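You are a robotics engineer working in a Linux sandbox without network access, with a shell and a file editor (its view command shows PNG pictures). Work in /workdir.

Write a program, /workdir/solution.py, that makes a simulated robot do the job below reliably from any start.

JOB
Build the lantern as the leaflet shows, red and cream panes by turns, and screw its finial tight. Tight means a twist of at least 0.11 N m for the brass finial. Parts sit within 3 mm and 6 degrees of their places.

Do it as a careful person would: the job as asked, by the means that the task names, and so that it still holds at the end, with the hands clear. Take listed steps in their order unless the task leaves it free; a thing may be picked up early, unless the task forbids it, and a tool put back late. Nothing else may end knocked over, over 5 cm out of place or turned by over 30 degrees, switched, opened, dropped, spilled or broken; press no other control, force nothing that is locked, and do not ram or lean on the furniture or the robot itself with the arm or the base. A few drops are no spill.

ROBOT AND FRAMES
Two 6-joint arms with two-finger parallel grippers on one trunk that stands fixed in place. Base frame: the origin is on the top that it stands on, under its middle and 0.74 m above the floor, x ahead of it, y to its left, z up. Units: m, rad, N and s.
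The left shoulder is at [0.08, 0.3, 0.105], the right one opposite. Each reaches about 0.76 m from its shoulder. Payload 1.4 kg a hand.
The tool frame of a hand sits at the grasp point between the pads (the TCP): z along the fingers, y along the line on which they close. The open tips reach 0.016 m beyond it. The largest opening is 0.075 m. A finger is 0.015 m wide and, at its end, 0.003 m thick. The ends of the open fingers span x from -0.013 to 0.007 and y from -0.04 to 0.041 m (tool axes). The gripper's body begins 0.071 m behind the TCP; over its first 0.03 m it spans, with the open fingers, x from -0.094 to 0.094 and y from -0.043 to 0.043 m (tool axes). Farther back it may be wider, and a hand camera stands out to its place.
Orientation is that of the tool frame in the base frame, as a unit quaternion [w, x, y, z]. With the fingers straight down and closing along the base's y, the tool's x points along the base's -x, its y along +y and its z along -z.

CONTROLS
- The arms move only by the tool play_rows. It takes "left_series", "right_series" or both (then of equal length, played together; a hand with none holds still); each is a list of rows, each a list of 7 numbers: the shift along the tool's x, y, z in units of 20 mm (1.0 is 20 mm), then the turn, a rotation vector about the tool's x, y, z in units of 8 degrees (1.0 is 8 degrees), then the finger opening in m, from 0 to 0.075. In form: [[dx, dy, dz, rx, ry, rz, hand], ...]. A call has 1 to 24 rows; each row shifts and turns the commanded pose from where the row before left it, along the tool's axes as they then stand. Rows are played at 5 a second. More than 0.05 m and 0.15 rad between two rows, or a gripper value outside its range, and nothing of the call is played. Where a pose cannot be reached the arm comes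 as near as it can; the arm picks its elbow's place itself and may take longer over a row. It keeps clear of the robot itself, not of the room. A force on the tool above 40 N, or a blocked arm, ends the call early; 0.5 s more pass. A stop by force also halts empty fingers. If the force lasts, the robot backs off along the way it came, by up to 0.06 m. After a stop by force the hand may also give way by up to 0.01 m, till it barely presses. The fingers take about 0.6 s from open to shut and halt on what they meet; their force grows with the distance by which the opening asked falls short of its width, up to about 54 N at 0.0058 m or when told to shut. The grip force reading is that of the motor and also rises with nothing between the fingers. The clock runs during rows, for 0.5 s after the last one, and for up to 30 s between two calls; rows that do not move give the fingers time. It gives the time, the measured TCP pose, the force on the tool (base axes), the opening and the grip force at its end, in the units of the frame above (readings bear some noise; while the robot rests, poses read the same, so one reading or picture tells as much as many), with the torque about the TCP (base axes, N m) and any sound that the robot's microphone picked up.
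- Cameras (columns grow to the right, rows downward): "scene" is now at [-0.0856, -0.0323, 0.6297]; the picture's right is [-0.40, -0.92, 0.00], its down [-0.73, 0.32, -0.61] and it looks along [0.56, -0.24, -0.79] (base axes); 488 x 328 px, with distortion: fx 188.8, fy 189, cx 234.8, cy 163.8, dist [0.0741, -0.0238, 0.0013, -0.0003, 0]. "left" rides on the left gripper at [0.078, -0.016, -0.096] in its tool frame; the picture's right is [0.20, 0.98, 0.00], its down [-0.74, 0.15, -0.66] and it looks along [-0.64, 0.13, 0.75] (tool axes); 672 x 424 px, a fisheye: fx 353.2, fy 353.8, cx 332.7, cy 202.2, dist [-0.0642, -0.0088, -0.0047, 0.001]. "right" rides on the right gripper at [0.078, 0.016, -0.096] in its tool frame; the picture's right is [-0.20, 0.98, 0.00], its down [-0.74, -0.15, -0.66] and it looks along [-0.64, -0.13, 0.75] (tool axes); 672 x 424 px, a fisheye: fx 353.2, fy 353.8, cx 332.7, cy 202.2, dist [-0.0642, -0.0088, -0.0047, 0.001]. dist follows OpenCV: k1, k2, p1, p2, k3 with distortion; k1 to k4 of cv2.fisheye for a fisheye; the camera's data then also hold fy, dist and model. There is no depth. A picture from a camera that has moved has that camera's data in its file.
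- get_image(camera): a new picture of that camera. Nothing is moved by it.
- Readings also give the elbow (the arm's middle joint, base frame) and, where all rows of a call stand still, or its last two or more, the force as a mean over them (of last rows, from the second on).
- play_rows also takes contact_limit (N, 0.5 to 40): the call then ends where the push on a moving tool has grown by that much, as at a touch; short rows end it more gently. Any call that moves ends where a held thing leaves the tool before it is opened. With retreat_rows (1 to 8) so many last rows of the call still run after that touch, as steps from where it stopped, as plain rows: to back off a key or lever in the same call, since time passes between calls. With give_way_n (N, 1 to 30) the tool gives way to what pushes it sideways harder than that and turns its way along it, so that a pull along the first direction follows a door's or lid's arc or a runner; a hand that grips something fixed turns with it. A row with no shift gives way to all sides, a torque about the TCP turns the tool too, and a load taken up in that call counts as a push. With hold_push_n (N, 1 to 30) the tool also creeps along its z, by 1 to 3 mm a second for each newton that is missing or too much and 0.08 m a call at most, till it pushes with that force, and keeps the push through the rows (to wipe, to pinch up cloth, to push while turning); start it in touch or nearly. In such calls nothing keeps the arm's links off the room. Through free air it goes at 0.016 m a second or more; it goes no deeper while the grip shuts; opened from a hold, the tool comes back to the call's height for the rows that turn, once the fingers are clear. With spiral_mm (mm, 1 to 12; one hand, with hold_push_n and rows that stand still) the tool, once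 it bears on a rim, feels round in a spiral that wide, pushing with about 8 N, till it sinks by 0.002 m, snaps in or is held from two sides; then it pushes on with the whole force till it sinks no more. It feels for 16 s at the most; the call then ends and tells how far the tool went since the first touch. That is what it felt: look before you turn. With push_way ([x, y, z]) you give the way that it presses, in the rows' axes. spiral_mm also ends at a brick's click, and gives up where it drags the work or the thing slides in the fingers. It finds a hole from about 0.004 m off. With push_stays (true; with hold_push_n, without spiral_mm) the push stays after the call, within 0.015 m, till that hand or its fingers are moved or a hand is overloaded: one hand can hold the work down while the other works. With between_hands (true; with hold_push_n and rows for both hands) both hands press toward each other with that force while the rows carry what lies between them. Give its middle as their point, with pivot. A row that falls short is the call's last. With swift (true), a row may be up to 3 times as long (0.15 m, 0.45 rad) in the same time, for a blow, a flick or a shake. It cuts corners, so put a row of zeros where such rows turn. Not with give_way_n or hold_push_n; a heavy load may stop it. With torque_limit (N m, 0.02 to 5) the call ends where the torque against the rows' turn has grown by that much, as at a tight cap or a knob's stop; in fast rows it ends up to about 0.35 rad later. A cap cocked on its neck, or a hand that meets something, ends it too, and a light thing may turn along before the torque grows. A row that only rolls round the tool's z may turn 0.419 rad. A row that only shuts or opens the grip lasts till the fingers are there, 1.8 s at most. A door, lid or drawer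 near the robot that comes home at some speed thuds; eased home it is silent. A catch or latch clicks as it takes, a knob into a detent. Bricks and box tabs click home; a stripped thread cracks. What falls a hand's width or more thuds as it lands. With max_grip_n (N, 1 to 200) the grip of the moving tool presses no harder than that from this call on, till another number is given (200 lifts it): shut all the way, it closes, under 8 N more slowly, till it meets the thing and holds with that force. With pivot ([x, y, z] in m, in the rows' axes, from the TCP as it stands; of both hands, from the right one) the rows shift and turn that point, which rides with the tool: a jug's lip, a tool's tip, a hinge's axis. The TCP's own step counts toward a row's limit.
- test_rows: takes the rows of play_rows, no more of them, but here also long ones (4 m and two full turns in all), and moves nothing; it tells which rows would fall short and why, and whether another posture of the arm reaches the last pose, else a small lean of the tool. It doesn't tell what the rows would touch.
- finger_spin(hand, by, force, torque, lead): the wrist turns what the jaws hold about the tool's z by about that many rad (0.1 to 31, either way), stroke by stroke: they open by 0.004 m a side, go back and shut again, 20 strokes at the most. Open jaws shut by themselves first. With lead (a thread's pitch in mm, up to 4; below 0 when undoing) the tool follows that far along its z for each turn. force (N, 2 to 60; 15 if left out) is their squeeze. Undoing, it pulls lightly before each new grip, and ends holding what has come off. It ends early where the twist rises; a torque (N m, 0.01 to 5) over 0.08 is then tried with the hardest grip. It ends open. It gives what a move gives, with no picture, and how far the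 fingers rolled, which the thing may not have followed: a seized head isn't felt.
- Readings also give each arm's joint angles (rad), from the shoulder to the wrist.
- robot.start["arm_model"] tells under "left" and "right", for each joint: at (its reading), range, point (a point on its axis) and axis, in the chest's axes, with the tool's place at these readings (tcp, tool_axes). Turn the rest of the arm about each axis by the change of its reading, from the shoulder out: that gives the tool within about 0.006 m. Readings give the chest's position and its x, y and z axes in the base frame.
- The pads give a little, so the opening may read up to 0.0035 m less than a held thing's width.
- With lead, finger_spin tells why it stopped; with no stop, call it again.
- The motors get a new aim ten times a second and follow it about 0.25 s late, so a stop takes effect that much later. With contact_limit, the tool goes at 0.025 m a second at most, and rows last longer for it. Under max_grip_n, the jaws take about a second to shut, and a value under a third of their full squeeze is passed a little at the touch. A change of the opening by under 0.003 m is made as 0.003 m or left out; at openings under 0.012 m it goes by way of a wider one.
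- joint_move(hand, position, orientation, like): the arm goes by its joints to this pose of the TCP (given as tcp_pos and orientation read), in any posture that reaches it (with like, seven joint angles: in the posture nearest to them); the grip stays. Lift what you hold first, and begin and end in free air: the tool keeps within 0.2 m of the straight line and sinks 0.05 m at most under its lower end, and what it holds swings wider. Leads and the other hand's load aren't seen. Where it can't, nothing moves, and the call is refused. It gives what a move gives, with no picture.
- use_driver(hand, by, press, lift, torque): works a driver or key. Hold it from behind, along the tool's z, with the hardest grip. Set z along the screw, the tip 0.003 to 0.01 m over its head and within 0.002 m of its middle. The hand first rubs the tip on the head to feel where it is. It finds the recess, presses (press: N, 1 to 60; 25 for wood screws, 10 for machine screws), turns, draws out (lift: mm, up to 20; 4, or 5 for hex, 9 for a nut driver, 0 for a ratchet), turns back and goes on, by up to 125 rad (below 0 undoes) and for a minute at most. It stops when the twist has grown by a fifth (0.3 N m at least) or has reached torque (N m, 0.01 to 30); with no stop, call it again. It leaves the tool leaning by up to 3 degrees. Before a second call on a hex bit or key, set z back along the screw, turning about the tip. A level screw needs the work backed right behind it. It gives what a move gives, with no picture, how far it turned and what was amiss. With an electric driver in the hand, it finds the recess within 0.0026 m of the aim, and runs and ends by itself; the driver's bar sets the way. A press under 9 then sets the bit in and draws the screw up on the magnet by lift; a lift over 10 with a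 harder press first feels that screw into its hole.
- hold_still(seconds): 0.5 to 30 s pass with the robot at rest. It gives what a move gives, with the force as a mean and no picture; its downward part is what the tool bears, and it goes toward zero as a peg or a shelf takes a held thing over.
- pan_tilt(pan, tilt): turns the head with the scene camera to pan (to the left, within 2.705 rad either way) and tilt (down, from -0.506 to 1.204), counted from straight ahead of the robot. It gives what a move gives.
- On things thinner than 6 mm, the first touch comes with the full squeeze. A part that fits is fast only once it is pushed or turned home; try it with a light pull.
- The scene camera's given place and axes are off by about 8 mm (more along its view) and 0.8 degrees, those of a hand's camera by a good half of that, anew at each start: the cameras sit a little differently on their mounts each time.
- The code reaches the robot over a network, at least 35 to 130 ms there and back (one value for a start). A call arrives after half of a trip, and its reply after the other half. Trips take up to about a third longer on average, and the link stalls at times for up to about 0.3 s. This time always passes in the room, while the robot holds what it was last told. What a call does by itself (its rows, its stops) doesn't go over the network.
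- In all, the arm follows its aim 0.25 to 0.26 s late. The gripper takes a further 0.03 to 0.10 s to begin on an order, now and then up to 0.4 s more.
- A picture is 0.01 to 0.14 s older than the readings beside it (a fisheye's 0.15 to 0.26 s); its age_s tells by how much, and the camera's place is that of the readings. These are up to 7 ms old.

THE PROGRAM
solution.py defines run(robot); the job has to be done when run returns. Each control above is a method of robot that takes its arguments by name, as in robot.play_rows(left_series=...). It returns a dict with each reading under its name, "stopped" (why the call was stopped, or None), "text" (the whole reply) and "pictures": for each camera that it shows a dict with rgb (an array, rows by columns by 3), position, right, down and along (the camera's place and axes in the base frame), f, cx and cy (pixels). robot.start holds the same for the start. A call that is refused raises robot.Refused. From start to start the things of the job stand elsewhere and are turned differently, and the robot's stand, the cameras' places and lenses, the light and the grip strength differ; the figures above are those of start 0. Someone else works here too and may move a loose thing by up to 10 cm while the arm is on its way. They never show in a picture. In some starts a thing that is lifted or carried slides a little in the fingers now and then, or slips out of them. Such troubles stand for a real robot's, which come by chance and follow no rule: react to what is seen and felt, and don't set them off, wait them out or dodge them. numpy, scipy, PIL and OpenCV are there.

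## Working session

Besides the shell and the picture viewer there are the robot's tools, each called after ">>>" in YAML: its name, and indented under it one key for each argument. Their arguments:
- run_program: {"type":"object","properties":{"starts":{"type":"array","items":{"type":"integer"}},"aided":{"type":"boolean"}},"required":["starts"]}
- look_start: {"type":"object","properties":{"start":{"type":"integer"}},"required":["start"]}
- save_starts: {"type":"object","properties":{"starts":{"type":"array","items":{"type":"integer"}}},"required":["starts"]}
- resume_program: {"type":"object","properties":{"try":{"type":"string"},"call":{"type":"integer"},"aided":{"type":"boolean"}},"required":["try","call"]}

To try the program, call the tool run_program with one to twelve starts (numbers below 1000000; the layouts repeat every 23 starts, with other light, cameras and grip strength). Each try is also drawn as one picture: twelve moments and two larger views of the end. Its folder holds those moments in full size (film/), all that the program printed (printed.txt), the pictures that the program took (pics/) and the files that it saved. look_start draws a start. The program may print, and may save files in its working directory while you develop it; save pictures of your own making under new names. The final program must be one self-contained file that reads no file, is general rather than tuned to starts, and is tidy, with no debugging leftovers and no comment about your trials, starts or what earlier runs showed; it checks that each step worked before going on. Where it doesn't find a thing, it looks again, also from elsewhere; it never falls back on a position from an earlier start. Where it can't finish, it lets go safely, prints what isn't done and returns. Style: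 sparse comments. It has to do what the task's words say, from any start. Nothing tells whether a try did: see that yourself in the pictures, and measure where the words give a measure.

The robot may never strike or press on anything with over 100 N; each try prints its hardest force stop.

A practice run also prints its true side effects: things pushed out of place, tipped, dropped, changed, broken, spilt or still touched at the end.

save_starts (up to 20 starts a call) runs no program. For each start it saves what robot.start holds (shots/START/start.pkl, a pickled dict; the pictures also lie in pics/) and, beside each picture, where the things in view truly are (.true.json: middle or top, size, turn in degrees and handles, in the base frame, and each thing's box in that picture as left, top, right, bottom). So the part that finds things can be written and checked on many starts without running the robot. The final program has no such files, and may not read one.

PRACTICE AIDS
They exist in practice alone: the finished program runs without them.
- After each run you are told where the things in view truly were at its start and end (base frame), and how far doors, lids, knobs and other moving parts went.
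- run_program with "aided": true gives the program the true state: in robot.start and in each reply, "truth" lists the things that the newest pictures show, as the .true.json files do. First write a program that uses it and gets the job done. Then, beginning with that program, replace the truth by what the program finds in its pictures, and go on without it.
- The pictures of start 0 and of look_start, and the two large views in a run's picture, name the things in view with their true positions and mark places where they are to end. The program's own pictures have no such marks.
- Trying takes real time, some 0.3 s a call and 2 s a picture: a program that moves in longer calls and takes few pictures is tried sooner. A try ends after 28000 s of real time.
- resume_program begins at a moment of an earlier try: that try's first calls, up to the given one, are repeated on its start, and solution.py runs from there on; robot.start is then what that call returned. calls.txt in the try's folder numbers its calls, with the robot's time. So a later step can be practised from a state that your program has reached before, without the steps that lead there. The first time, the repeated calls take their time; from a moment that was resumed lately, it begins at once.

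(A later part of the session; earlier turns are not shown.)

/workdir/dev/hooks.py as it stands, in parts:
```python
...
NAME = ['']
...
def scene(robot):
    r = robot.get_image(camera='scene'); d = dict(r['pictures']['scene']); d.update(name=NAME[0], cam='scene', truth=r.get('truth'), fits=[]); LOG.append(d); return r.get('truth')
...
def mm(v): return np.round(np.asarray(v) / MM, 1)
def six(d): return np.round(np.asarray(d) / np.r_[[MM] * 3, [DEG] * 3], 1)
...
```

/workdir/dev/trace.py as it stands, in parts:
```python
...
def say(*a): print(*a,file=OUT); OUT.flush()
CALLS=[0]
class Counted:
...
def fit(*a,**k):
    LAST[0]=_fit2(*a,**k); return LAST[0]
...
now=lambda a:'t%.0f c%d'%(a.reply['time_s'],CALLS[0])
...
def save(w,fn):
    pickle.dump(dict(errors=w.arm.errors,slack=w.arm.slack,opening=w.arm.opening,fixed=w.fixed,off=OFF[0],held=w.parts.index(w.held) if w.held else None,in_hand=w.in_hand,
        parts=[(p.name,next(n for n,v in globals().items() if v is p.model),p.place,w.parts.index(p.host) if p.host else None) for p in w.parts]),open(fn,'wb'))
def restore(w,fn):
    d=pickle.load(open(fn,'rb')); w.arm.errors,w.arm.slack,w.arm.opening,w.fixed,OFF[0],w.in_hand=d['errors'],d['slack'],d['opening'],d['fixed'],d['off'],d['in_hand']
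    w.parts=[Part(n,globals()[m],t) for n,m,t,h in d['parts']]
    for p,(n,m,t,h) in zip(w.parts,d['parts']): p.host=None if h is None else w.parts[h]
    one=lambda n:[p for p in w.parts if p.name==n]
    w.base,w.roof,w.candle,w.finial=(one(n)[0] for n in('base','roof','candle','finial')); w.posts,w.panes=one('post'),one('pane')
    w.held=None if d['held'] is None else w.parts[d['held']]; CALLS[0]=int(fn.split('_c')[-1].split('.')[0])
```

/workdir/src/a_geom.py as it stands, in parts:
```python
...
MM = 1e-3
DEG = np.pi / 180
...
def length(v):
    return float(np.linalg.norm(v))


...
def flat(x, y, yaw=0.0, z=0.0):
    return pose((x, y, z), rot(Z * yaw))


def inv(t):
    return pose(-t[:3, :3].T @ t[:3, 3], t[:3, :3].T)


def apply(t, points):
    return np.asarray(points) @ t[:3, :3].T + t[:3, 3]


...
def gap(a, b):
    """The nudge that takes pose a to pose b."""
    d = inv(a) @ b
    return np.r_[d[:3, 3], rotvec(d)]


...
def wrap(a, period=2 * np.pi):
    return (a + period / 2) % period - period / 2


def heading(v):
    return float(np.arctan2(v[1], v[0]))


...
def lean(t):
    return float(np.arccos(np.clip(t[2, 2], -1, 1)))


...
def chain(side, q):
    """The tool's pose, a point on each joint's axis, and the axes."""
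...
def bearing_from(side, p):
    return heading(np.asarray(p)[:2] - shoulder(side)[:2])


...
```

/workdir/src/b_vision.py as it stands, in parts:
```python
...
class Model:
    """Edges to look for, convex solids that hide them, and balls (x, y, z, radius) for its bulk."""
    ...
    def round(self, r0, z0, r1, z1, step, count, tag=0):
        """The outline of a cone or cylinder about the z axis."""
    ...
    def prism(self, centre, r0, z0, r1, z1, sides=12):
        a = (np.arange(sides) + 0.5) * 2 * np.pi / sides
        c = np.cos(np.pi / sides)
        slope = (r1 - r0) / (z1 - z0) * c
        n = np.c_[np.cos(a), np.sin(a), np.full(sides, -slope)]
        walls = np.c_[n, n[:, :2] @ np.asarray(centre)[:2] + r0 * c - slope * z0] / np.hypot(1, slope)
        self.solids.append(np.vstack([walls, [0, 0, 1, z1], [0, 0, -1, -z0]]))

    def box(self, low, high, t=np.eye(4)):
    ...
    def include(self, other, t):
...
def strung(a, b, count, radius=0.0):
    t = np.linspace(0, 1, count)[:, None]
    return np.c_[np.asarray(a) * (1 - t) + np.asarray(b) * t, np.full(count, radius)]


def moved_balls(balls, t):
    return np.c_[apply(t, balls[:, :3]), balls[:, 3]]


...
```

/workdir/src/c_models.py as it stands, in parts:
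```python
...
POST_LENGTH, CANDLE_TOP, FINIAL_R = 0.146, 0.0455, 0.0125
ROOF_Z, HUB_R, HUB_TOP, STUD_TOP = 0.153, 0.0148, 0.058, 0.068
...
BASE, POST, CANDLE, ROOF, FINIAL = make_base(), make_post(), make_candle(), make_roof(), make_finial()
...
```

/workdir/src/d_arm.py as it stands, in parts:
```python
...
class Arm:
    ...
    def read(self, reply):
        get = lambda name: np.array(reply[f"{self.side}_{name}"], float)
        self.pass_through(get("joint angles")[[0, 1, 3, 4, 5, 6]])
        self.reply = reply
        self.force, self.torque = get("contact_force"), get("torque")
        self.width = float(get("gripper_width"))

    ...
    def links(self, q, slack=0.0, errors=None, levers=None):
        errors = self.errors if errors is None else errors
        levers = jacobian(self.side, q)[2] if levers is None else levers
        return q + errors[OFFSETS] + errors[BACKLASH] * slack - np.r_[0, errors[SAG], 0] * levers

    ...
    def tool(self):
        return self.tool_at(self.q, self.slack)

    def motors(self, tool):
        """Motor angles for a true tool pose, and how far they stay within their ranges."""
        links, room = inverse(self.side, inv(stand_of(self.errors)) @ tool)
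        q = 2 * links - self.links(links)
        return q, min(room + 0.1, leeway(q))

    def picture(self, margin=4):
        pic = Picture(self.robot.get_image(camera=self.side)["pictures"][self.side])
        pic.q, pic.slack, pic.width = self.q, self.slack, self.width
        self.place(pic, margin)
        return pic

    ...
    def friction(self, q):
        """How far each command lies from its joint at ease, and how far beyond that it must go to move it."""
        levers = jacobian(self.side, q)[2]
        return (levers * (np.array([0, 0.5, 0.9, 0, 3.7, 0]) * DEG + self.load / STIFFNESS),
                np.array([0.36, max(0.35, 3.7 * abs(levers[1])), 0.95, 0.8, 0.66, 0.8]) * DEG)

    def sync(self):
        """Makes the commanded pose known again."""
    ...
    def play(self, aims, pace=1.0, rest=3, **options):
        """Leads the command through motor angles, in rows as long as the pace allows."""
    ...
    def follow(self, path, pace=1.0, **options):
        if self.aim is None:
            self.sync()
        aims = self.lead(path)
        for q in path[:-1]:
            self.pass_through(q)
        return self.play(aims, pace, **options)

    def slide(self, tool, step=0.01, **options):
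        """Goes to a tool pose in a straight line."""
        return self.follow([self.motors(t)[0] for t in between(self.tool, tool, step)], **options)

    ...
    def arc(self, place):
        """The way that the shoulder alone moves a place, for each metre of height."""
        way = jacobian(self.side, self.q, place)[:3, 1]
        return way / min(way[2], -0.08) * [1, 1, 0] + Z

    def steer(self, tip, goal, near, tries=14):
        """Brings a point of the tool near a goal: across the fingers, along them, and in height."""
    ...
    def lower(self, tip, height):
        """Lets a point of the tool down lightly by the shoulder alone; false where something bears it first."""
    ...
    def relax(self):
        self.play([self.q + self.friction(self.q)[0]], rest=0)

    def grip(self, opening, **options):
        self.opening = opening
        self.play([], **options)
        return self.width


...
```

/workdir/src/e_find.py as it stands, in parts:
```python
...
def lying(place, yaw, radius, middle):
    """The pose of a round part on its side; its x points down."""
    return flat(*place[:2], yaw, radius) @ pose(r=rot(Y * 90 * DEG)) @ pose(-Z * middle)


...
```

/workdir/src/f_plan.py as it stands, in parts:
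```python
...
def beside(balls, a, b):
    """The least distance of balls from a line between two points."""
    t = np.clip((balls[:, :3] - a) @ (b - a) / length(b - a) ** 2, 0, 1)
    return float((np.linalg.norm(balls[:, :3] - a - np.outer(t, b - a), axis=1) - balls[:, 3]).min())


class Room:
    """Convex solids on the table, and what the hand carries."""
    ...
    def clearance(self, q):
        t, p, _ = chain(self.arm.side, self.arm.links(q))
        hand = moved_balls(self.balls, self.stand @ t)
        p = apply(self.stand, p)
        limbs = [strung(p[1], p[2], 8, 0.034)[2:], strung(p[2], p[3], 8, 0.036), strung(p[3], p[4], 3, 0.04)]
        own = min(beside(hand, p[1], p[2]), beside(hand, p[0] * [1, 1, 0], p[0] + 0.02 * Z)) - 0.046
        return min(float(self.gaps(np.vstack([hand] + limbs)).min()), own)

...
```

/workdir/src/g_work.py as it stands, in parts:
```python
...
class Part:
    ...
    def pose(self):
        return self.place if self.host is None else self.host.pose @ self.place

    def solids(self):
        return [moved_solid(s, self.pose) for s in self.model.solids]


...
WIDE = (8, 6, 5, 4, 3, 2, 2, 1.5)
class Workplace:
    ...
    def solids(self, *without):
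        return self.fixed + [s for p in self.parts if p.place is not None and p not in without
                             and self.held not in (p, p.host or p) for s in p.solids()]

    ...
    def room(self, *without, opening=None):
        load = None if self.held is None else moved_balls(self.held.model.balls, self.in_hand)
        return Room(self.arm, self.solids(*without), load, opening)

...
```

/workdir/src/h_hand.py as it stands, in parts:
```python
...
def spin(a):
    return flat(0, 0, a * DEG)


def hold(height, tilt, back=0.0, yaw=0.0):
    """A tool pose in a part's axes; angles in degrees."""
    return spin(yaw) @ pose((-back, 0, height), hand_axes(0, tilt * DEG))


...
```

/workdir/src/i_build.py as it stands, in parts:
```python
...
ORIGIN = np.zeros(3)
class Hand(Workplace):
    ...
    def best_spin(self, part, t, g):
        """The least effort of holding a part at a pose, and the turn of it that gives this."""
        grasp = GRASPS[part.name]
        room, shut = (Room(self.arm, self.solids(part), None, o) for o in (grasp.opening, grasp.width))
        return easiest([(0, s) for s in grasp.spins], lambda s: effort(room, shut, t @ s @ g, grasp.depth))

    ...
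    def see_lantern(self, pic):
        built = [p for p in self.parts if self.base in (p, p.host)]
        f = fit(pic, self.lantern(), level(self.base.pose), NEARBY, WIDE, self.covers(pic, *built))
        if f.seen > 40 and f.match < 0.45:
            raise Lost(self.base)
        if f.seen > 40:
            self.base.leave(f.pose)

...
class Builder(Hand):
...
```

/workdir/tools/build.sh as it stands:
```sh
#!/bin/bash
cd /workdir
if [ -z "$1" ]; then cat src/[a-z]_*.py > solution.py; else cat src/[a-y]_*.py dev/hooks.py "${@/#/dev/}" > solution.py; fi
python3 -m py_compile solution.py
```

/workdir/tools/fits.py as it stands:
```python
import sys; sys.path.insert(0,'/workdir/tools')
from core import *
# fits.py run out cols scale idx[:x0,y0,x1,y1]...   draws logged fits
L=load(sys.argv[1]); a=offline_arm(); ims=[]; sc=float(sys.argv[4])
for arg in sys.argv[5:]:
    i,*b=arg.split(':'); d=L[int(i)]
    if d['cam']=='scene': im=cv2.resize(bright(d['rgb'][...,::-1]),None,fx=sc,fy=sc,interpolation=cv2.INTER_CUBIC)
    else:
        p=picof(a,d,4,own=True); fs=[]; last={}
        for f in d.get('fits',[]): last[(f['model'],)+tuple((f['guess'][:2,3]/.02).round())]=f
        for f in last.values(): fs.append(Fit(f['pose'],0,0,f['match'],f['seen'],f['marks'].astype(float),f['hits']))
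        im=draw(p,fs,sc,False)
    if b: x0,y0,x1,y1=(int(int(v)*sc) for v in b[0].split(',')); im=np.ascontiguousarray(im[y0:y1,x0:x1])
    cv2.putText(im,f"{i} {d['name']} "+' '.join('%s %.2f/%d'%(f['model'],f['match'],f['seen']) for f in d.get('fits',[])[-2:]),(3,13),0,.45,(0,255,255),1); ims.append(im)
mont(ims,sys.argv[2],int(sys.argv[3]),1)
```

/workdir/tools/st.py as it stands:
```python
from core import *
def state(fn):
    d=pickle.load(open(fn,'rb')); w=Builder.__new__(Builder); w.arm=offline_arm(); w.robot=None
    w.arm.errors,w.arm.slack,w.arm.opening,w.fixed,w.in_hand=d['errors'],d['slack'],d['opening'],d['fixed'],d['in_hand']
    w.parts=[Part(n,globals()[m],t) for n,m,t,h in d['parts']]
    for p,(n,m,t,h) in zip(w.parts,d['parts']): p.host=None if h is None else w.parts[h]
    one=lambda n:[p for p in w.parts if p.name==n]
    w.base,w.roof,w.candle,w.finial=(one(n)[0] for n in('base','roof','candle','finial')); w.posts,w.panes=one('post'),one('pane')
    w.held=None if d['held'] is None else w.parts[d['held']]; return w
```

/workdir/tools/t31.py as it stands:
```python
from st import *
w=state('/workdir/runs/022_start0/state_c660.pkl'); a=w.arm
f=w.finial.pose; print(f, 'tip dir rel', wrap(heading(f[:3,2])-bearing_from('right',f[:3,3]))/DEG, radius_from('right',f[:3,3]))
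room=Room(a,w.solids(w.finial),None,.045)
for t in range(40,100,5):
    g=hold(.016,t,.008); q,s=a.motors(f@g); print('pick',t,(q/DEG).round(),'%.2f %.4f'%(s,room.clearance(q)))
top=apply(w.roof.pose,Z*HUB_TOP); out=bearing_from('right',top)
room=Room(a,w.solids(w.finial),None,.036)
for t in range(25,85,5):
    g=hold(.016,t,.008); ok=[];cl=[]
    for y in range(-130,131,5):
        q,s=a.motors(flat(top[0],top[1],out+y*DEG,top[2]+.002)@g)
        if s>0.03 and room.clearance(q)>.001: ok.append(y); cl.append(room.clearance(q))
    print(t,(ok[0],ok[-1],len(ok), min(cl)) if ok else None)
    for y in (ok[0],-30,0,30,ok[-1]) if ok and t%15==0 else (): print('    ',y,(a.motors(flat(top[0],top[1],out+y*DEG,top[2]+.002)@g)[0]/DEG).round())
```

>>> resume_program:
  try: "022_start0"
  call: 660
  aided: true

```text
start 0: the program ran to its end; ended at 844 s after 2 calls; force stops 0; side effects: none; picture: runs/023_start0/film.png
truly, at the start (base frame, m): lantern base middle [0.372, -0.174, 0.016], turned 179.0 degrees; electric candle middle [0.133, -0.448, 0.033], turned -54.0 degrees; lantern post middle [0.207, 0.069, 0.075], turned -90.0 degrees; red silk pane middle [0.227, -0.382, 0.069], turned -90.0 degrees; lantern post middle [0.207, 0.023, 0.075], turned -90.0 degrees; cream silk pane middle [0.362, -0.382, 0.069], turned -90.0 degrees; lantern post middle [0.207, -0.023, 0.075], turned -90.0 degrees; red silk pane middle [0.272, -0.382, 0.069], turned -90.0 degrees; lantern post middle [0.253, 0.069, 0.075], turned -90.0 degrees; cream silk pane middle [0.407, -0.382, 0.069], turned -90.0 degrees; lantern post middle [0.253, 0.023, 0.075], turned -90.0 degrees; red silk pane middle [0.317, -0.382, 0.069], turned -90.0 degrees; lantern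 post middle [0.253, -0.023, 0.075], turned -90.0 degrees; cream silk pane middle [0.452, -0.382, 0.069], turned -90.0 degrees; lantern roof middle [0.37, 0.024, 0.034], turned -95.0 degrees; brass finial middle [0.34, -0.464, 0.012], turned -85.0 degrees
truly, at the end (base frame, m): lantern base middle [0.324, -0.198, 0.016], turned -158.0 degrees; lantern post middle [0.267, -0.154, 0.092], turned -128.0 degrees; lantern post middle [0.333, -0.127, 0.092], turned -128.0 degrees; red silk pane middle [0.299, -0.14, 0.084], turned 22.0 degrees; lantern post middle [0.257, -0.225, 0.092], turned -124.0 degrees; cream silk pane middle [0.262, -0.19, 0.084], turned 82.0 degrees; lantern roof middle [0.324, -0.198, 0.187], turned -98.0 degrees; brass finial middle [0.34, -0.464, 0.012], turned -85.0 degrees; model leg middle [0.223, 0.348, 0.033], turned -90.0 degrees; model leg middle [0.271, 0.348, 0.033], turned -90.0 degrees; stone plinth middle [0.285, 0.533, 0.008], turned -90.0 degrees; model leg middle [0.319, 0.348, 0.033], turned -90.0 degrees; model leg middle [0.367, 0.348, 0.033], turned -90.0 degrees; model armrest middle [0.255, 0.284, 0.02], turned 0.0 degrees; long apron middle [0.4, 0.533, 0.016], turned -90.0 degrees; model armrest middle [0.255, 0.238, 0.02], turned 0.0 degrees
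TROUBLE resume Trouble("the hand can't get at the finial")
t843 c662
```

```bash
cd /workdir; cat runs/023_start0/trace.txt | cut -c1-160; ls runs/023_start0; python3 tools/fits.py 23 /workdir/view/a.png 3 1 0 1 2 3 4 5 6 7
```

```text
Traceback (most recent call last):
  File "solution.py", line 1873, in probe
    w.take(f,w.best_hold(f,target,holds)); w.set_down(target); w.see(f); say(ftruth(w))
             ~~~~~~~~~~~^^^^^^^^^^^^^^^^
  File "solution.py", line 1572, in best_hold
    raise Trouble(f"the hand can't get at the {part.name}")
<run_path>.Trouble: the hand can't get at the finial

calls.txt
film
film.png
log.pkl
pics
printed.txt
rec.pkl
solution.py
trace.txtTraceback (most recent call last):
  File "/workdir/tools/fits.py", line 6, in <module>
    i,*b=arg.split(':'); d=L[int(i)]
                           ~^^^^^^^^
IndexError: list index out of range
```

```bash
cd /workdir/tools; cat > t32.py <<'E'
from st import *
w=state('/workdir/runs/022_start0/state_c660.pkl'); a=w.arm; f=w.finial
p=apply(f.pose,Z*.014); out=bearing_from('right',p)
for name,t in (('now',f.pose),('target',lying(p,out-80*DEG,FINIAL_R,.014)),('target2',lying(p,out+80*DEG,FINIAL_R,.014))):
  for s in (0,180):
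    g=hold(.014,90,.008)@spin(s); q,sp=a.motors(t@g)
    print(name,s,(q/DEG).round(),'%.2f'%sp,[ '%.4f'%Room(a,w.solids(f),None,o).clearance(q) for o in(.048,.04,.025)], w.best_spin(f,t,g)[0])
E
python3 t32.py
```

```text
now 0 [-37.   8. 121.  48.  90. 141.] -0.40 ['-0.0138', '-0.0138', '-0.0138'] inf
now 180 [-27.  22. 102.  53.  90. -30.] 0.60 ['-0.0084', '-0.0084', '-0.0084'] inf
target 0 [-39.  17. 109.  51.  90.  75.] 0.63 ['-0.0032', '-0.0032', '-0.0032'] inf
target 180 [-23.  14. 113.  50.  90. -90.] 0.50 ['-0.0169', '-0.0169', '-0.0169'] inf
target2 0 [-24.  17. 109.  51.  90. -70.] 0.63 ['-0.0144', '-0.0144', '-0.0144'] inf
target2 180 [-39.  14. 113.  50.  90.  95.] 0.41 ['-0.0057', '-0.0057', '-0.0057'] inf
```

```bash
cd /workdir/tools; cat >> st.py <<'E'
def why(room,q):
    t,p,_=chain(room.arm.side,room.arm.links(q)); hand=moved_balls(room.balls,room.stand@t); p=apply(room.stand,p)
    b=np.vstack([hand,strung(p[1],p[2],8,.034)[2:],strung(p[2],p[3],8,.036),strung(p[3],p[4],3,.04)])
    d=np.maximum.reduceat(room.planes[:,:3]@b[:,:3].T-room.planes[:,3:],room.firsts)-b[:,3]; i,j=np.unravel_index(d.argmin(),d.shape)
    return 'solid %d ball %d/%d %s at %s d %.4f own %.4f'%(i,j,len(hand),room.balls[j] if j<len(hand) else '',b[j],d.min(),min(beside(hand,p[1],p[2]),beside(hand,p[0]*[1,1,0],p[0]+.02*Z))-.046)
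E
sed -i 's/print(name,s,.*/print(name,s,why(Room(a,w.solids(f),None,.04),q))/' t32.py; python3 t32.py
```

```text
now 0 solid 28 ball 268/270 [-0.044  0.    -0.14   0.038] at [ 0.288  -0.4696  0.1593  0.038 ] d -0.0138 own 0.1503
now 180 solid 28 ball 268/270 [-0.044  0.    -0.14   0.038] at [ 0.3756 -0.4616  0.1597  0.038 ] d -0.0084 own 0.1404
target 0 solid 28 ball 268/270 [-0.044  0.    -0.14   0.038] at [ 0.3165 -0.5066  0.1605  0.038 ] d -0.0032 own 0.1876
target 180 solid 28 ball 268/270 [-0.044  0.    -0.14   0.038] at [ 0.3485 -0.4246  0.1605  0.038 ] d -0.0169 own 0.1817
target2 0 solid 28 ball 268/270 [-0.044  0.    -0.14   0.038] at [ 0.3615 -0.4326  0.1605  0.038 ] d -0.0144 own 0.1876
target2 180 solid 28 ball 268/270 [-0.044  0.    -0.14   0.038] at [ 0.3034 -0.4987  0.1605  0.038 ] d -0.0057 own 0.1817
```

```bash
cd /workdir; python3 - <<'E'
p='src/b_vision.py'; s=open(p).read()
s=s.replace('''        slope = (r1 - r0) / (z1 - z0) * c
        n = np.c_[np.cos(a), np.sin(a), np.full(sides, -slope)]
        walls = np.c_[n, n[:, :2] @ np.asarray(centre)[:2] + r0 * c - slope * z0] / np.hypot(1, slope)
        self.solids.append(np.vstack([walls, [0, 0, 1, z1], [0, 0, -1, -z0]]))
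''','''
        def walls(r, slope):
            n = np.c_[np.cos(a), np.sin(a), np.full(sides, -slope)]
            return np.c_[n, n[:, :2] @ np.asarray(centre)[:2] + r * c - slope * z0] / np.hypot(1, slope)

        slope = (r1 - r0) / (z1 - z0) * c
        bounds = [walls(max(r0, r1), 0.0)] * int(abs(slope) > 1)
        self.solids.append(np.vstack([walls(r0, slope), *bounds, [0, 0, 1, z1], [0, 0, -1, -z0]]))
''')
open(p,'w').write(s)
E
tools/build.sh trace.py p4.py; cd tools; python3 t32.py; python3 t31.py | tail -32
```

```text
now 0 solid 0 ball 121/270 [-0.005   0.0227  0.016   0.    ] at [ 0.3295 -0.4885  0.0034  0.    ] d 0.0034 own 0.1503
now 180 solid 0 ball 2/270 [ 0.007  -0.0227  0.016   0.    ] at [ 0.3275 -0.4888  0.0035  0.    ] d 0.0035 own 0.1404
target 0 solid 0 ball 121/270 [-0.005   0.0227  0.016   0.    ] at [ 0.3517 -0.4784  0.0045  0.    ] d 0.0045 own 0.1876
target 180 solid 0 ball 2/270 [ 0.007  -0.0227  0.016   0.    ] at [ 0.351  -0.4803  0.0045  0.    ] d 0.0045 own 0.1817
target2 0 solid 0 ball 3/270 [-0.005  -0.0227  0.016   0.    ] at [ 0.3527 -0.4768  0.0045  0.    ] d 0.0045 own 0.1876
target2 180 solid 0 ball 120/270 [0.007  0.0227 0.016  0.    ] at [ 0.354  -0.4752  0.0045  0.    ] d 0.0045 own 0.1817
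25 (-55, 50, 22, 0.004546299576759338)
30 (-55, 55, 23, 0.0040555596351623535)
     -55 [ 31.  -5.  86.  83. 116.  64.]
     -30 [ 28. -12.  93.  71. 107.  35.]
     0 [ 21. -15.  96.  66.  89.   2.]
     30 [ 15. -12.  93.  72.  72. -31.]
     55 [ 11.  -5.  86.  83.  62. -60.]
35 (-60, 60, 25, 0.003503028303384781)
40 (-60, 60, 25, 0.0031802114099264145)
45 (-60, 60, 25, 0.0030126869678497314)
     -60 [ 41.  -7.  91.  83. 134.  78.]
     -30 [ 35. -23. 106.  58. 119.  37.]
     0 [ 21. -29. 111.  50.  89.   2.]
     30 [  7. -23. 106.  58.  60. -32.]
     60 [  1.  -7.  91.  83.  45. -74.]
50 (-60, 60, 25, 0.002980247139930725)
55 (-60, 60, 25, 0.0030598118901252747)
60 (-60, 60, 25, 0.0037653744220733643)
     -60 [ 50.  -8.  98.  84. 150.  89.]
     -30 [ 43. -33. 119.  43. 132.  35.]
     0 [ 21. -43. 126.  33.  89.   2.]
     30 [ -1. -33. 119.  44.  46. -31.]
     60 [ -7.  -7.  98.  85.  29. -85.]
65 (-55, 55, 23, 0.004722476005554199)
70 (-55, 55, 23, 0.0057823508977890015)
75 (-55, 55, 23, 0.0069334059953689575)
     -55 [ 57. -11. 109.  79. 165.  93.]
     -30 [ 51. -42. 134.  23. 146.  27.]
     0 [ 21. -55. 141.  16.  89.   3.]
     30 [ -9. -42. 134.  22.  32. -22.]
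     55 [-14. -10. 108.  81.  14. -90.]
80 (-55, 50, 22, 0.008176952600479126)
```

>>> resume_program:
  try: "022_start0"
  call: 660
  aided: true

```text
start 0: the program ran to its end; ended at 906 s after 40 calls; force stops 0; side effects: ln finial is still touched; picture: runs/024_start0/film.png
truly, at the start (base frame, m): lantern base middle [0.372, -0.174, 0.016], turned 179.0 degrees; electric candle middle [0.133, -0.448, 0.033], turned -54.0 degrees; lantern post middle [0.207, 0.069, 0.075], turned -90.0 degrees; red silk pane middle [0.227, -0.382, 0.069], turned -90.0 degrees; lantern post middle [0.207, 0.023, 0.075], turned -90.0 degrees; cream silk pane middle [0.362, -0.382, 0.069], turned -90.0 degrees; lantern post middle [0.207, -0.023, 0.075], turned -90.0 degrees; red silk pane middle [0.272, -0.382, 0.069], turned -90.0 degrees; lantern post middle [0.253, 0.069, 0.075], turned -90.0 degrees; cream silk pane middle [0.407, -0.382, 0.069], turned -90.0 degrees; lantern post middle [0.253, 0.023, 0.075], turned -90.0 degrees; red silk pane middle [0.317, -0.382, 0.069], turned -90.0 degrees; lantern post middle [0.253, -0.023, 0.075], turned -90.0 degrees; cream silk pane middle [0.452, -0.382, 0.069], turned -90.0 degrees; lantern roof middle [0.37, 0.024, 0.034], turned -95.0 degrees; brass finial middle [0.34, -0.464, 0.012], turned -85.0 degrees
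truly, at the end (base frame, m): lantern base middle [0.324, -0.198, 0.016], turned -158.0 degrees; lantern post middle [0.267, -0.154, 0.092], turned -128.0 degrees; lantern post middle [0.333, -0.127, 0.092], turned -128.0 degrees; lantern post middle [0.39, -0.171, 0.092], turned -143.0 degrees; red silk pane middle [0.299, -0.14, 0.084], turned 22.0 degrees; lantern post middle [0.257, -0.225, 0.092], turned -124.0 degrees; cream silk pane middle [0.347, -0.256, 0.084], turned 22.0 degrees; lantern post middle [0.314, -0.269, 0.092], turned -157.0 degrees; red silk pane middle [0.285, -0.247, 0.084], turned -38.0 degrees; lantern post middle [0.38, -0.242, 0.092], turned -158.0 degrees; cream silk pane middle [0.262, -0.19, 0.084], turned 82.0 degrees; lantern roof middle [0.324, -0.198, 0.187], turned -98.0 degrees; brass finial middle [0.324, -0.199, 0.253], turned -135.0 degrees; model leg middle [0.223, 0.348, 0.033], turned -90.0 degrees; model leg middle [0.271, 0.348, 0.033], turned -90.0 degrees; stone plinth middle [0.285, 0.533, 0.008], turned -90.0 degrees
t905 c700
```

```bash
cd /workdir; cat runs/024_start0/trace.txt | cut -c1-160; ls runs/024_start0; python3 tools/fits.py 24 /workdir/view/a.png 3 1 0 1 2 3 4 5 6 7
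```

```text
TAKE finial [ 346.5 -464.4] tilt 90 h 0.014 t843 c660
  see 0 [-0.1 -0.2 -1.2 -0.2  0.1  0. ] 0.74/66 true-est [12.7  1.9  0.5] tilt 90/90.4
  see 1 [-1.3 -0.2  0.1  0.6  0.3  0. ] 0.78/63 true-est [12.9  1.5 -0.7] tilt 90/90.7
  held 2 [-0.3 -0.4  0.4  0.   0.1 -0. ] 0.77/30 used true-est [14.1  1.9 -1.4] tilt 90/90.3
  taken  0.0237 26.4
  see 3 [-1.3  0.   0.4  0.7  0.3 -0. ] 0.80/66 true-est [14.3  2.6 -0.8] tilt 90/90.3
[([0.343, -0.469, 0.012], -22.0, 90), ([0.324, -0.198, 0.187], -98.0, 0)]
TAKE finial [ 336.4 -452.6] tilt 64 h 0.016 t876 c683
  see 4 [ 0.9 -0.5 -0.9 -0.6 -1.2  0. ] 0.74/76 true-est [14.2  1.7 -0.4] tilt 90/89.2
  see 5 [-0.2 -0.1 -0.4  0.1  0.2  0. ] 0.80/75 true-est [14.2  1.2 -0.5] tilt 90/89.3
  held 6 [-0.7  0.3 -0.  -0.   0.6  0. ] 0.78/49 used true-est [13.3  1.2 -2. ] tilt 90/90.0
  taken  0.0237 25.9
[([0.343, -0.469, 0.024], -23.0, 90), ([0.324, -0.198, 0.187], -98.0, 0)]
[  2.9  -0.3   2.1  -0.  -11.9  -0.5]
  lantern 7 [ 0.9 -0.9  0.8 -0.2  0.1  0.3] 0.61/168 true-est [11.4  1.4 -0.7]
  held 7 [ 0.6  0.3  0.  -0.   0.5  0. ] 0.67/49 used true-est [13.1  0.7 -0.3] tilt 0/1.1
[([0.324, -0.199, 0.253], -135.0, 0), ([0.324, -0.198, 0.187], -98.0, 0)]
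calls.txt
film
film.png
log.pkl
pics
printed.txt
rec.pkl
solution.py
state_c697.pkl
state_c700.pkl
trace.txt
```

View /workdir/view/a.png

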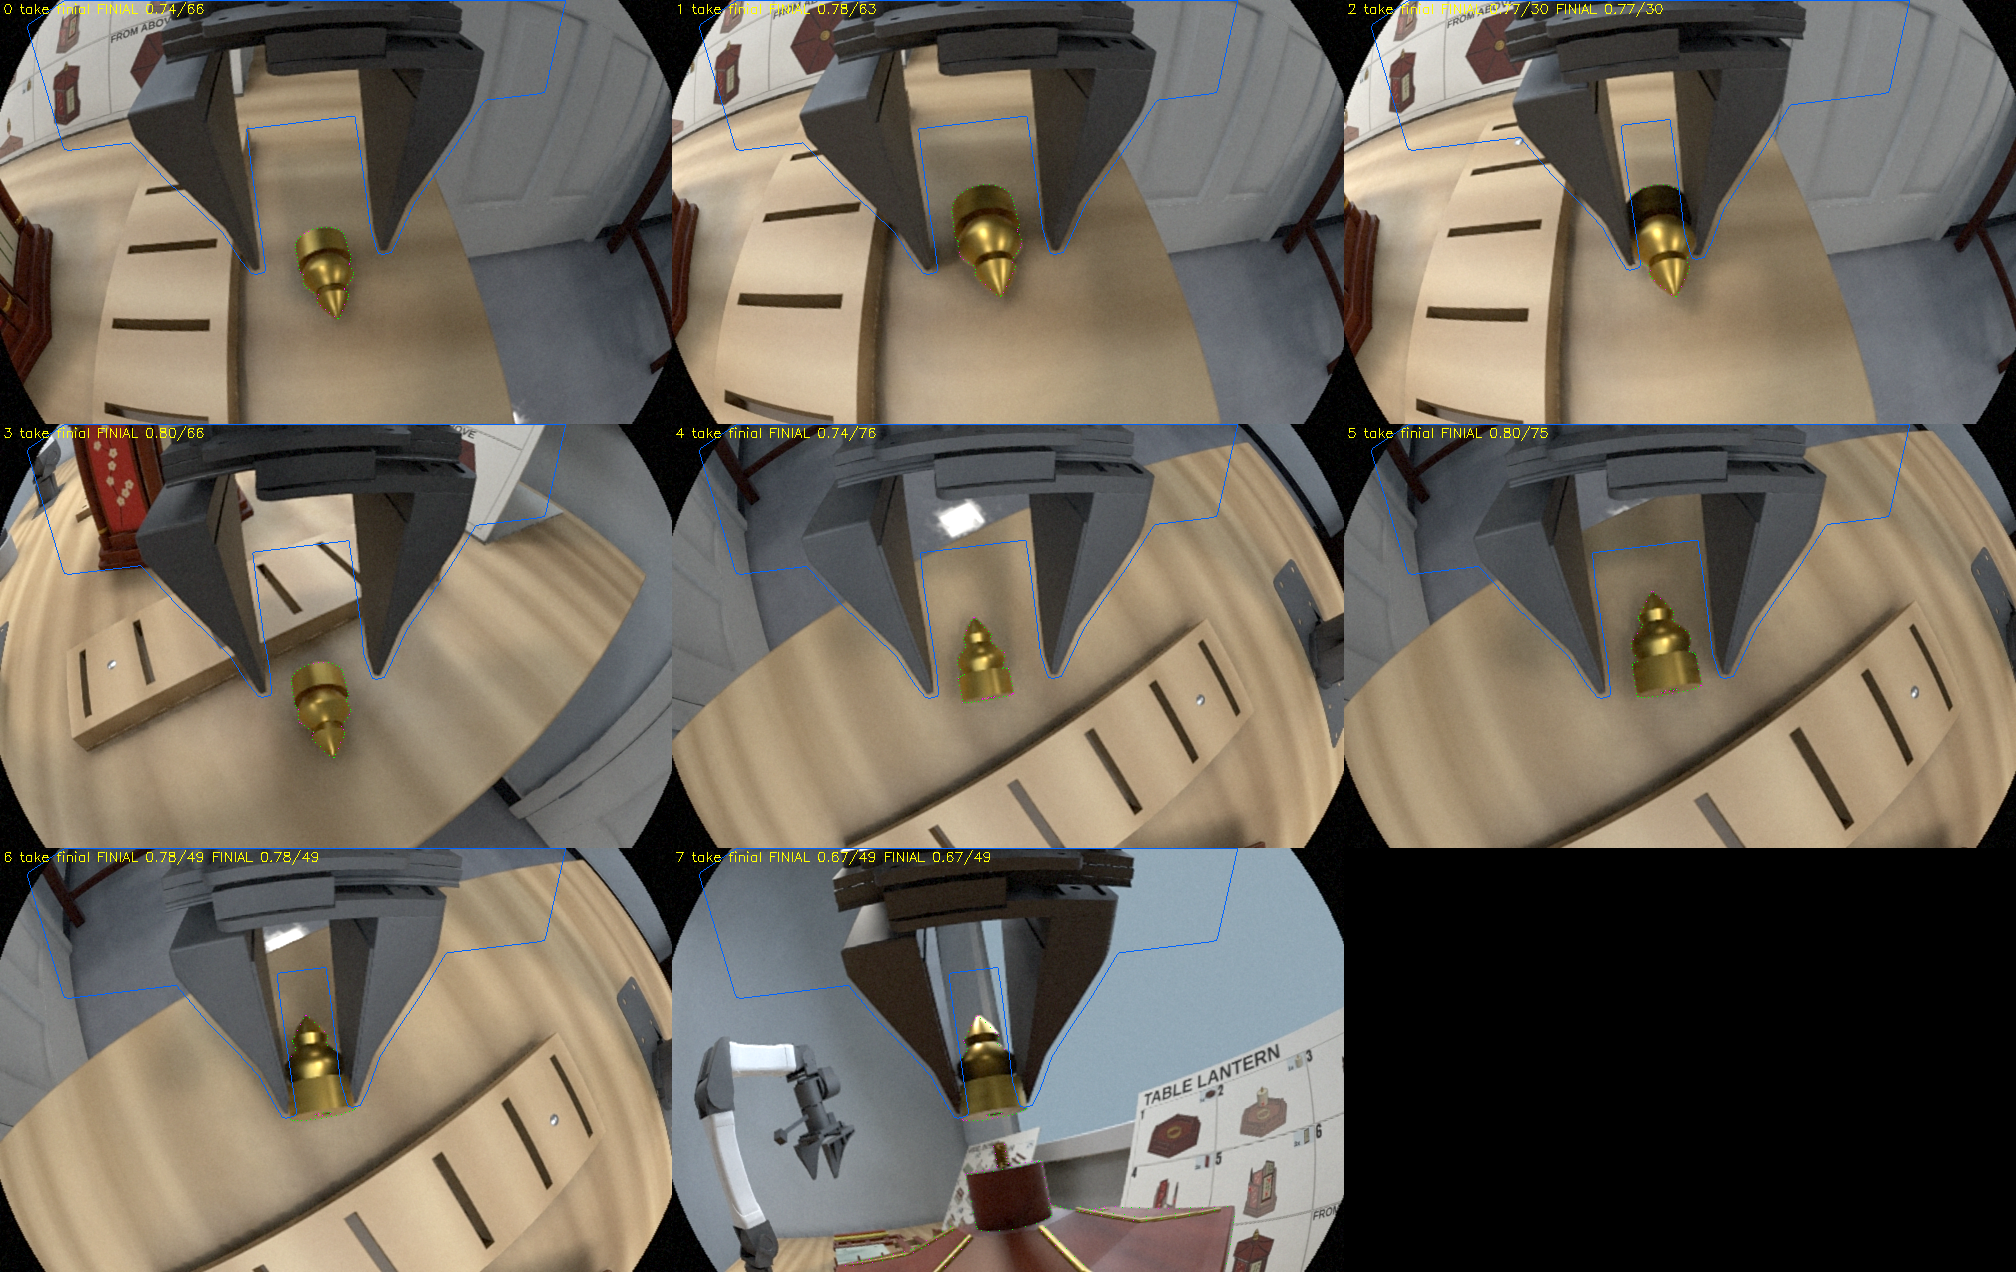

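```bash
cd /workdir; cat > dev/p5.py <<'E'
def ftruth(w):
    u=[t for t in w.arm.truth if t['name']=='brass finial']; r=[t for t in w.arm.truth if t['name']=='lantern roof']
    return [(t['centre'],t['yaw'],t['tilt']) for t in u+r]
def rd(w,tag):
    a=w.arm; top=apply(w.roof.pose,Z*HUB_TOP); t=a.tool@w.in_hand
    lag=(a.aim-a.q-a.friction(a.q)[0])/DEG if a.aim is not None else np.zeros(6)
    say(tag,mm(t[:3,3]-top),'lean %.1f yaw %.1f'%(lean(t)/DEG,wrap(heading(a.tool[:3,2])-bearing_from('right',top))/DEG),'lag',lag.round(1),'F',a.force,'T',a.torque,a.width,now(a),a.reply['stopped'] or '')
def probe(robot):
    robot=Counted(robot); w=Builder(robot); NAME[0]='resume'; a=w.arm
    restore(w,'/workdir/runs/024_start0/state_c700.pkl'); f=w.finial
    try:
        top=apply(w.roof.pose,Z*HUB_TOP); out=bearing_from('right',top)
        def over(y,z):
            h=inv(w.in_hand); top=apply(w.roof.pose,Z*HUB_TOP); return flat(top[0],top[1],out+y*DEG-heading(h[:3,2]),top[2]+z)@h
        a.sync(); a.slide(over(45,.014),pace=.15,rest=0); tip=w.in_hand[:3,3]
        say(a.steer(tip,top+Z*.013,[.5*MM,.5*MM,1.5*MM])); a.play([],rest=2); pic=a.picture(); w.see_lantern(pic); top=apply(w.roof.pose,Z*HUB_TOP)
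        say(a.steer(tip,top+Z*.01+.003*a.arc(top),[.5*MM,.5*MM,1.5*MM])); rd(w,'aimed')
        say(a.lower(tip,top[2]-.002)); rd(w,'lowered'); a.play([],rest=2); a.picture(); say(ftruth(w))
        z=apply(a.tool,tip)[2]-top[2]
        for y in range(30,-50,-15):
            a.follow([a.motors(over(y+k,z-.002))[0] for k in (10,5,0)],pace=.4,rest=2); rd(w,'turn %d'%y)
        a.picture(); say(ftruth(w))
        save(w,'state_c%d.pkl'%CALLS[0])
        a.relax(); a.grip(.038,rest=5); a.picture(); say(ftruth(w)); rd(w,'open')
        save(w,'state_c%d.pkl'%CALLS[0])
    except Exception as e:
        print('TROUBLE',NAME[0],repr(e)); say(traceback.format_exc()); scene(robot); w.arm.picture()
    print(now(w.arm))
E
tools/build.sh trace.py p5.py
```

```text
(no output)
```

>>> resume_program:
  try: "024_start0"
  call: 700
  aided: true

```text
start 0: the program ran to its end; ended at 942 s after 35 calls; force stops 0; side effects: none; picture: runs/025_start0/film.png
truly, at the start (base frame, m): lantern base middle [0.372, -0.174, 0.016], turned 179.0 degrees; electric candle middle [0.133, -0.448, 0.033], turned -54.0 degrees; lantern post middle [0.207, 0.069, 0.075], turned -90.0 degrees; red silk pane middle [0.227, -0.382, 0.069], turned -90.0 degrees; lantern post middle [0.207, 0.023, 0.075], turned -90.0 degrees; cream silk pane middle [0.362, -0.382, 0.069], turned -90.0 degrees; lantern post middle [0.207, -0.023, 0.075], turned -90.0 degrees; red silk pane middle [0.272, -0.382, 0.069], turned -90.0 degrees; lantern post middle [0.253, 0.069, 0.075], turned -90.0 degrees; cream silk pane middle [0.407, -0.382, 0.069], turned -90.0 degrees; lantern post middle [0.253, 0.023, 0.075], turned -90.0 degrees; red silk pane middle [0.317, -0.382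, 0.069], turned -90.0 degrees; lantern post middle [0.253, -0.023, 0.075], turned -90.0 degrees; cream silk pane middle [0.452, -0.382, 0.069], turned -90.0 degrees; lantern roof middle [0.37, 0.024, 0.034], turned -95.0 degrees; brass finial middle [0.34, -0.464, 0.012], turned -85.0 degrees
truly, at the end (base frame, m): lantern base middle [0.324, -0.198, 0.016], turned -158.0 degrees; lantern post middle [0.272, -0.148, 0.092], turned -130.0 degrees; red silk pane middle [0.383, -0.207, 0.084], turned 82.0 degrees; lantern post middle [0.341, -0.127, 0.092], turned -130.0 degrees; lantern post middle [0.393, -0.177, 0.092], turned -144.0 degrees; red silk pane middle [0.304, -0.139, 0.085], turned 22.0 degrees; lantern post middle [0.255, -0.217, 0.092], turned -129.0 degrees; lantern post middle [0.307, -0.267, 0.092], turned -158.0 degrees; red silk pane middle [0.286, -0.243, 0.084], turned -38.0 degrees; cream silk pane middle [0.263, -0.185, 0.086], turned 82.0 degrees; lantern roof middle [0.325, -0.196, 0.188], turned -109.0 degrees; brass finial middle [0.325, -0.196, 0.238], turned 135.0 degrees; model leg middle [0.223, 0.348, 0.033], turned -90.0 degrees; model leg middle [0.271, 0.348, 0.033], turned -90.0 degrees; stone plinth middle [0.285, 0.533, 0.008], turned -90.0 degrees; model leg middle [0.319, 0.348, 0.033], turned -90.0 degrees
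t942 c735
```

```bash
cd /workdir; cat runs/025_start0/trace.txt | cut -c1-200; ls runs/025_start0; python3 tools/fits.py 25 /workdir/view/a.png 4 2.2 0:230,130,430,424 1:230,130,430,424 2:230,130,430,424 3:230,130,430,424
```

```text
True
  lantern 0 [ 1.4  1.3 -0.8  0.3 -0.3 -0. ] 0.66/163 true-est [12.5 -0.1  0.2]
True
aimed [-1.2  0.6 13. ] lean 0.7 yaw 44.9 lag [-0.9 -0.   0.9 -0.1  0.   0. ] F [-0.1 -0.2  0.3] T [ 0.01  0.01 -0.01] 0.0237 t918 c715 
False
lowered [6.4 0.4 6.5] lean 1.1 yaw 45.4 lag [0.  1.4 0.  0.4 0.1 0.1] F [-0.8  0.   0.9] T [-0.11 -0.13 -0.05] 0.0234 t925 c723 
[([0.332, -0.198, 0.238], -135.0, 0), ([0.331, -0.198, 0.188], -98.0, 0)]
turn 30 [-3.4  0.2  6.8] lean 0.2 yaw 30.2 lag [ 0.4 -0.4  1.4 -1.8  1.   1. ] F [ 1.3 -2.2  1.5] T [-0.02  0.09  0.04] 0.0234 t928 c726 
turn 15 [-3.3  0.8  6.8] lean 0.2 yaw 14.9 lag [-0.1 -0.2  1.2 -1.4  0.4  0.3] F [ 0.6 -0.5  2.2] T [-0.08  0.15  0.03] 0.0234 t931 c727 
turn 0 [-3.2  0.   6.3] lean 0.2 yaw 0.3 lag [ 0.1 -0.4  1.3 -1.7  0.8  1. ] F [ 0.8 -1.6  0.8] T [-0.03  0.03  0.1 ] 0.0234 t933 c728 
turn -15 [2.7 2.4 6.4] lean 0.5 yaw -15.0 lag [-0.1  0.3 -0.7  1.6  0.3  1. ] F [-0.3 -1.   0.2] T [-0.04 -0.05  0.06] 0.0234 t935 c729 
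turn -30 [2.  1.5 7.1] lean 0.7 yaw -30.0 lag [-0.   0.7 -0.8  1.6  0.2  1.3] F [ 0.5 -1.9 -1.2] T [-0.09  0.07  0.04] 0.0234 t937 c730 
turn -45 [1.8 1.6 7. ] lean 0.8 yaw -45.1 lag [-0.1  0.5 -0.6  1.1 -0.2  0.7] F [ 0.3 -1.8 -0.8] T [0.05 0.21 0.05] 0.0234 t940 c731 
[([0.325, -0.196, 0.238], 135.0, 0), ([0.325, -0.196, 0.188], -110.0, 0)]
[([0.325, -0.196, 0.238], 135.0, 0), ([0.325, -0.196, 0.188], -109.0, 0)]
open [1.7 1.  7.1] lean 0.8 yaw -45.2 lag [ 0.  -0.  -0.  -0.1 -0.1  0. ] F [ 0.3 -0.6 -0.6] T [-0.01  0.03 -0.02] 0.0385 t942 c735 
calls.txt
film
film.png
log.pkl
pics
printed.txt
rec.pkl
solution.py
state_c732.pkl
state_c735.pkl
trace.txt
```

View /workdir/view/a.png

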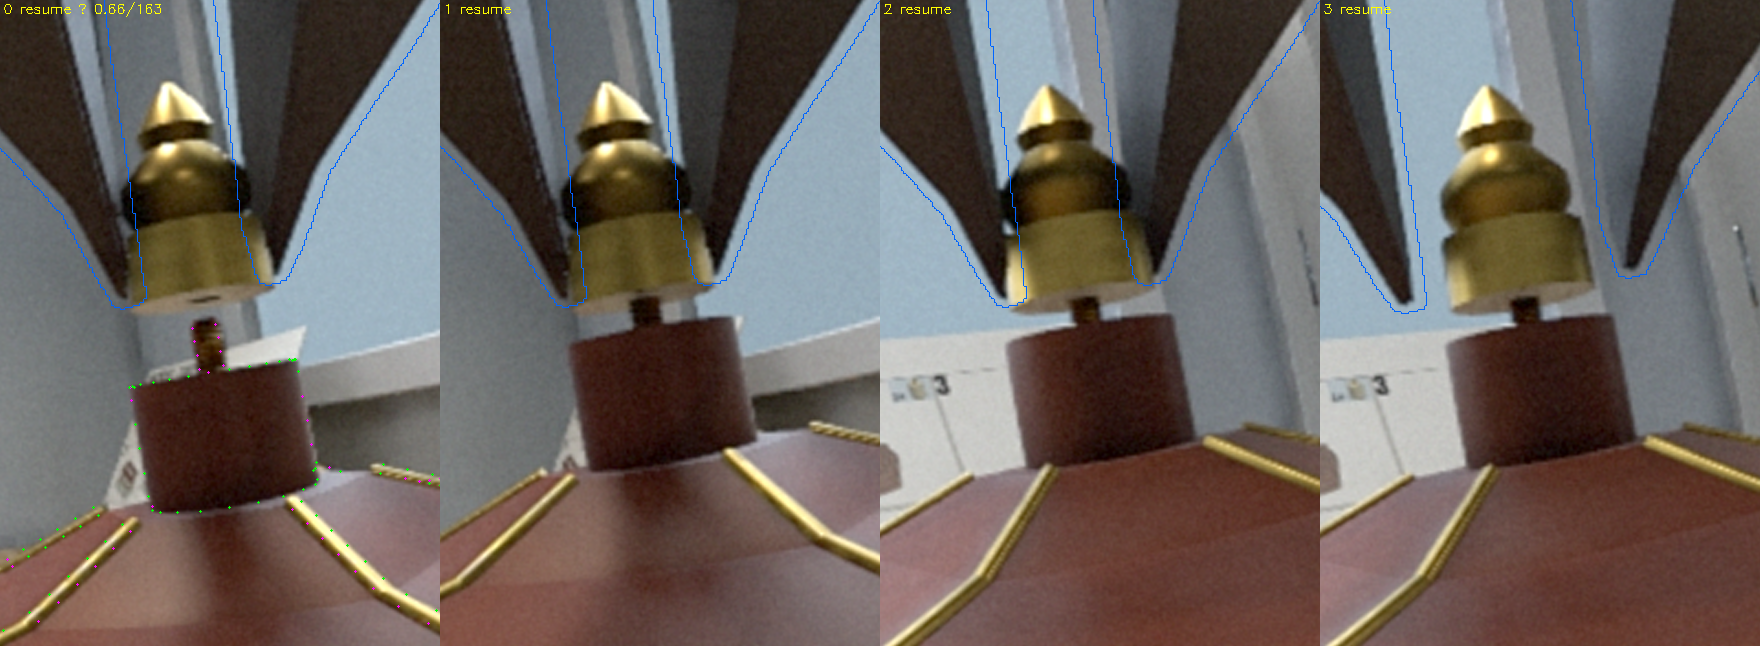

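```bash
cd /workdir; cat > dev/fin.py <<'E'
def ftruth(w):
    u=[t for t in w.arm.truth if t['name']=='brass finial']; r=[t for t in w.arm.truth if t['name']=='lantern roof']
    return [(t['centre'],t['yaw'],t['tilt']) for t in u+r]
def rd(w,tag,top):
    a=w.arm; t=a.tool@w.in_hand
    lag=(a.aim-a.q-a.friction(a.q)[0])/DEG if a.aim is not None else np.zeros(6)
    say(tag,mm(t[:3,3]-top),'lean %.1f yaw %.1f'%(lean(t)/DEG,wrap(heading(a.tool[:3,2])-bearing_from('right',top))/DEG),'lag',lag.round(1),'F',a.force,'T',a.torque,a.width,now(a),a.reply['stopped'] or '')
def offs(robot):
    T=scene(robot); b=[t for t in T if t['name']=='lantern base']
    if not b: return 'no base'
    b=b[0]; B=flat(*b['centre'][:2],b['yaw']*DEG); out=['base %s %s'%(b['centre'][:2],b['yaw'])]
    for t in T:
        for n,pl,h in(('post',socket_place,.073),('pane',slot_place,.065)):
            if t['name'].endswith(n) and 'model' not in t['name']:
                d=[apply(inv(B@pl(k)),t['centre'])-Z*h for k in range(6)]; k=np.argmin([length(x) for x in d]); out.append('%s%d %s %s'%(n[:2],k,(d[k]/MM).round().astype(int),t['tilt']))
        if t['name']=='lantern roof': out.append('roof %s yaw %.0f tilt %s'%((apply(inv(B),t['centre'])/MM).round(),wrap((t['yaw']-b['yaw'])*DEG,60*DEG)/DEG,t['tilt']))
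    return ' | '.join(out)
E
cat > dev/p6.py <<'E'
def probe(robot):
    robot=Counted(robot); w=Builder(robot); NAME[0]='resume'; a=w.arm
    restore(w,'/workdir/runs/025_start0/state_c735.pkl'); f=w.finial; w.held=None
    try:
        roof=w.roof.pose@spin(-11); out=bearing_from('right',roof[:3,3]); gapz=.0065; g=hold(.016,48,.006); w.in_hand=inv(g)
        both=Model().include(ROOF,np.eye(4))
        def over(y,z=0):
            top=apply(roof,Z*HUB_TOP); return flat(top[0],top[1],out+y*DEG,top[2]+gapz+z)@g
        say(offs(robot)); a.sync()
        for n in range(40):
            a.opening=.042; a.follow([a.motors(over(y))[0] for y in range(-45,56,10)],pace=.8)
            pic=a.picture(); r=fit(pic,ROOF,roof,np.r_[3*MM,3*MM,MM,.5*DEG,.5*DEG,3*DEG],WIDE); roof=r.pose
            ff=fit(pic,FINIAL,roof@pose(Z*(HUB_TOP+gapz)),np.r_[.5*MM,.5*MM,2*MM,.3*DEG,.3*DEG,.1*DEG],WIDE); gp=(inv(roof)@ff.pose)[2,3]-HUB_TOP; gapz=max(gp,0)
            say(n,'roof %.2f'%r.match,six(gap(w.roof.pose,roof)),'gap %.2f %.2f'%(gp/MM,ff.match),ftruth(w))
            if n%3==0: a.sync()
            a.steer(ORIGIN,over(55)[:3,3],[MM,1.5*MM,1.5*MM]); a.grip(0,max_grip_n=20,rest=5)
            save(w,'state_c%d.pkl'%CALLS[0])
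            a.follow([a.motors(over(y))[0] for y in range(50,-46,-5)],pace=.6,rest=1); rd(w,'   end',apply(roof,Z*HUB_TOP))
            a.relax(); a.grip(.042,rest=3)
            if n%4==3: say(offs(robot))
            if gp<.0004: break
        say(offs(robot))
    except Exception as e:
        print('TROUBLE',NAME[0],repr(e)); say(traceback.format_exc()); scene(robot); w.arm.picture()
    print(now(w.arm))
E
tools/build.sh trace.py fin.py p6.py
```

```text
(no output)
```

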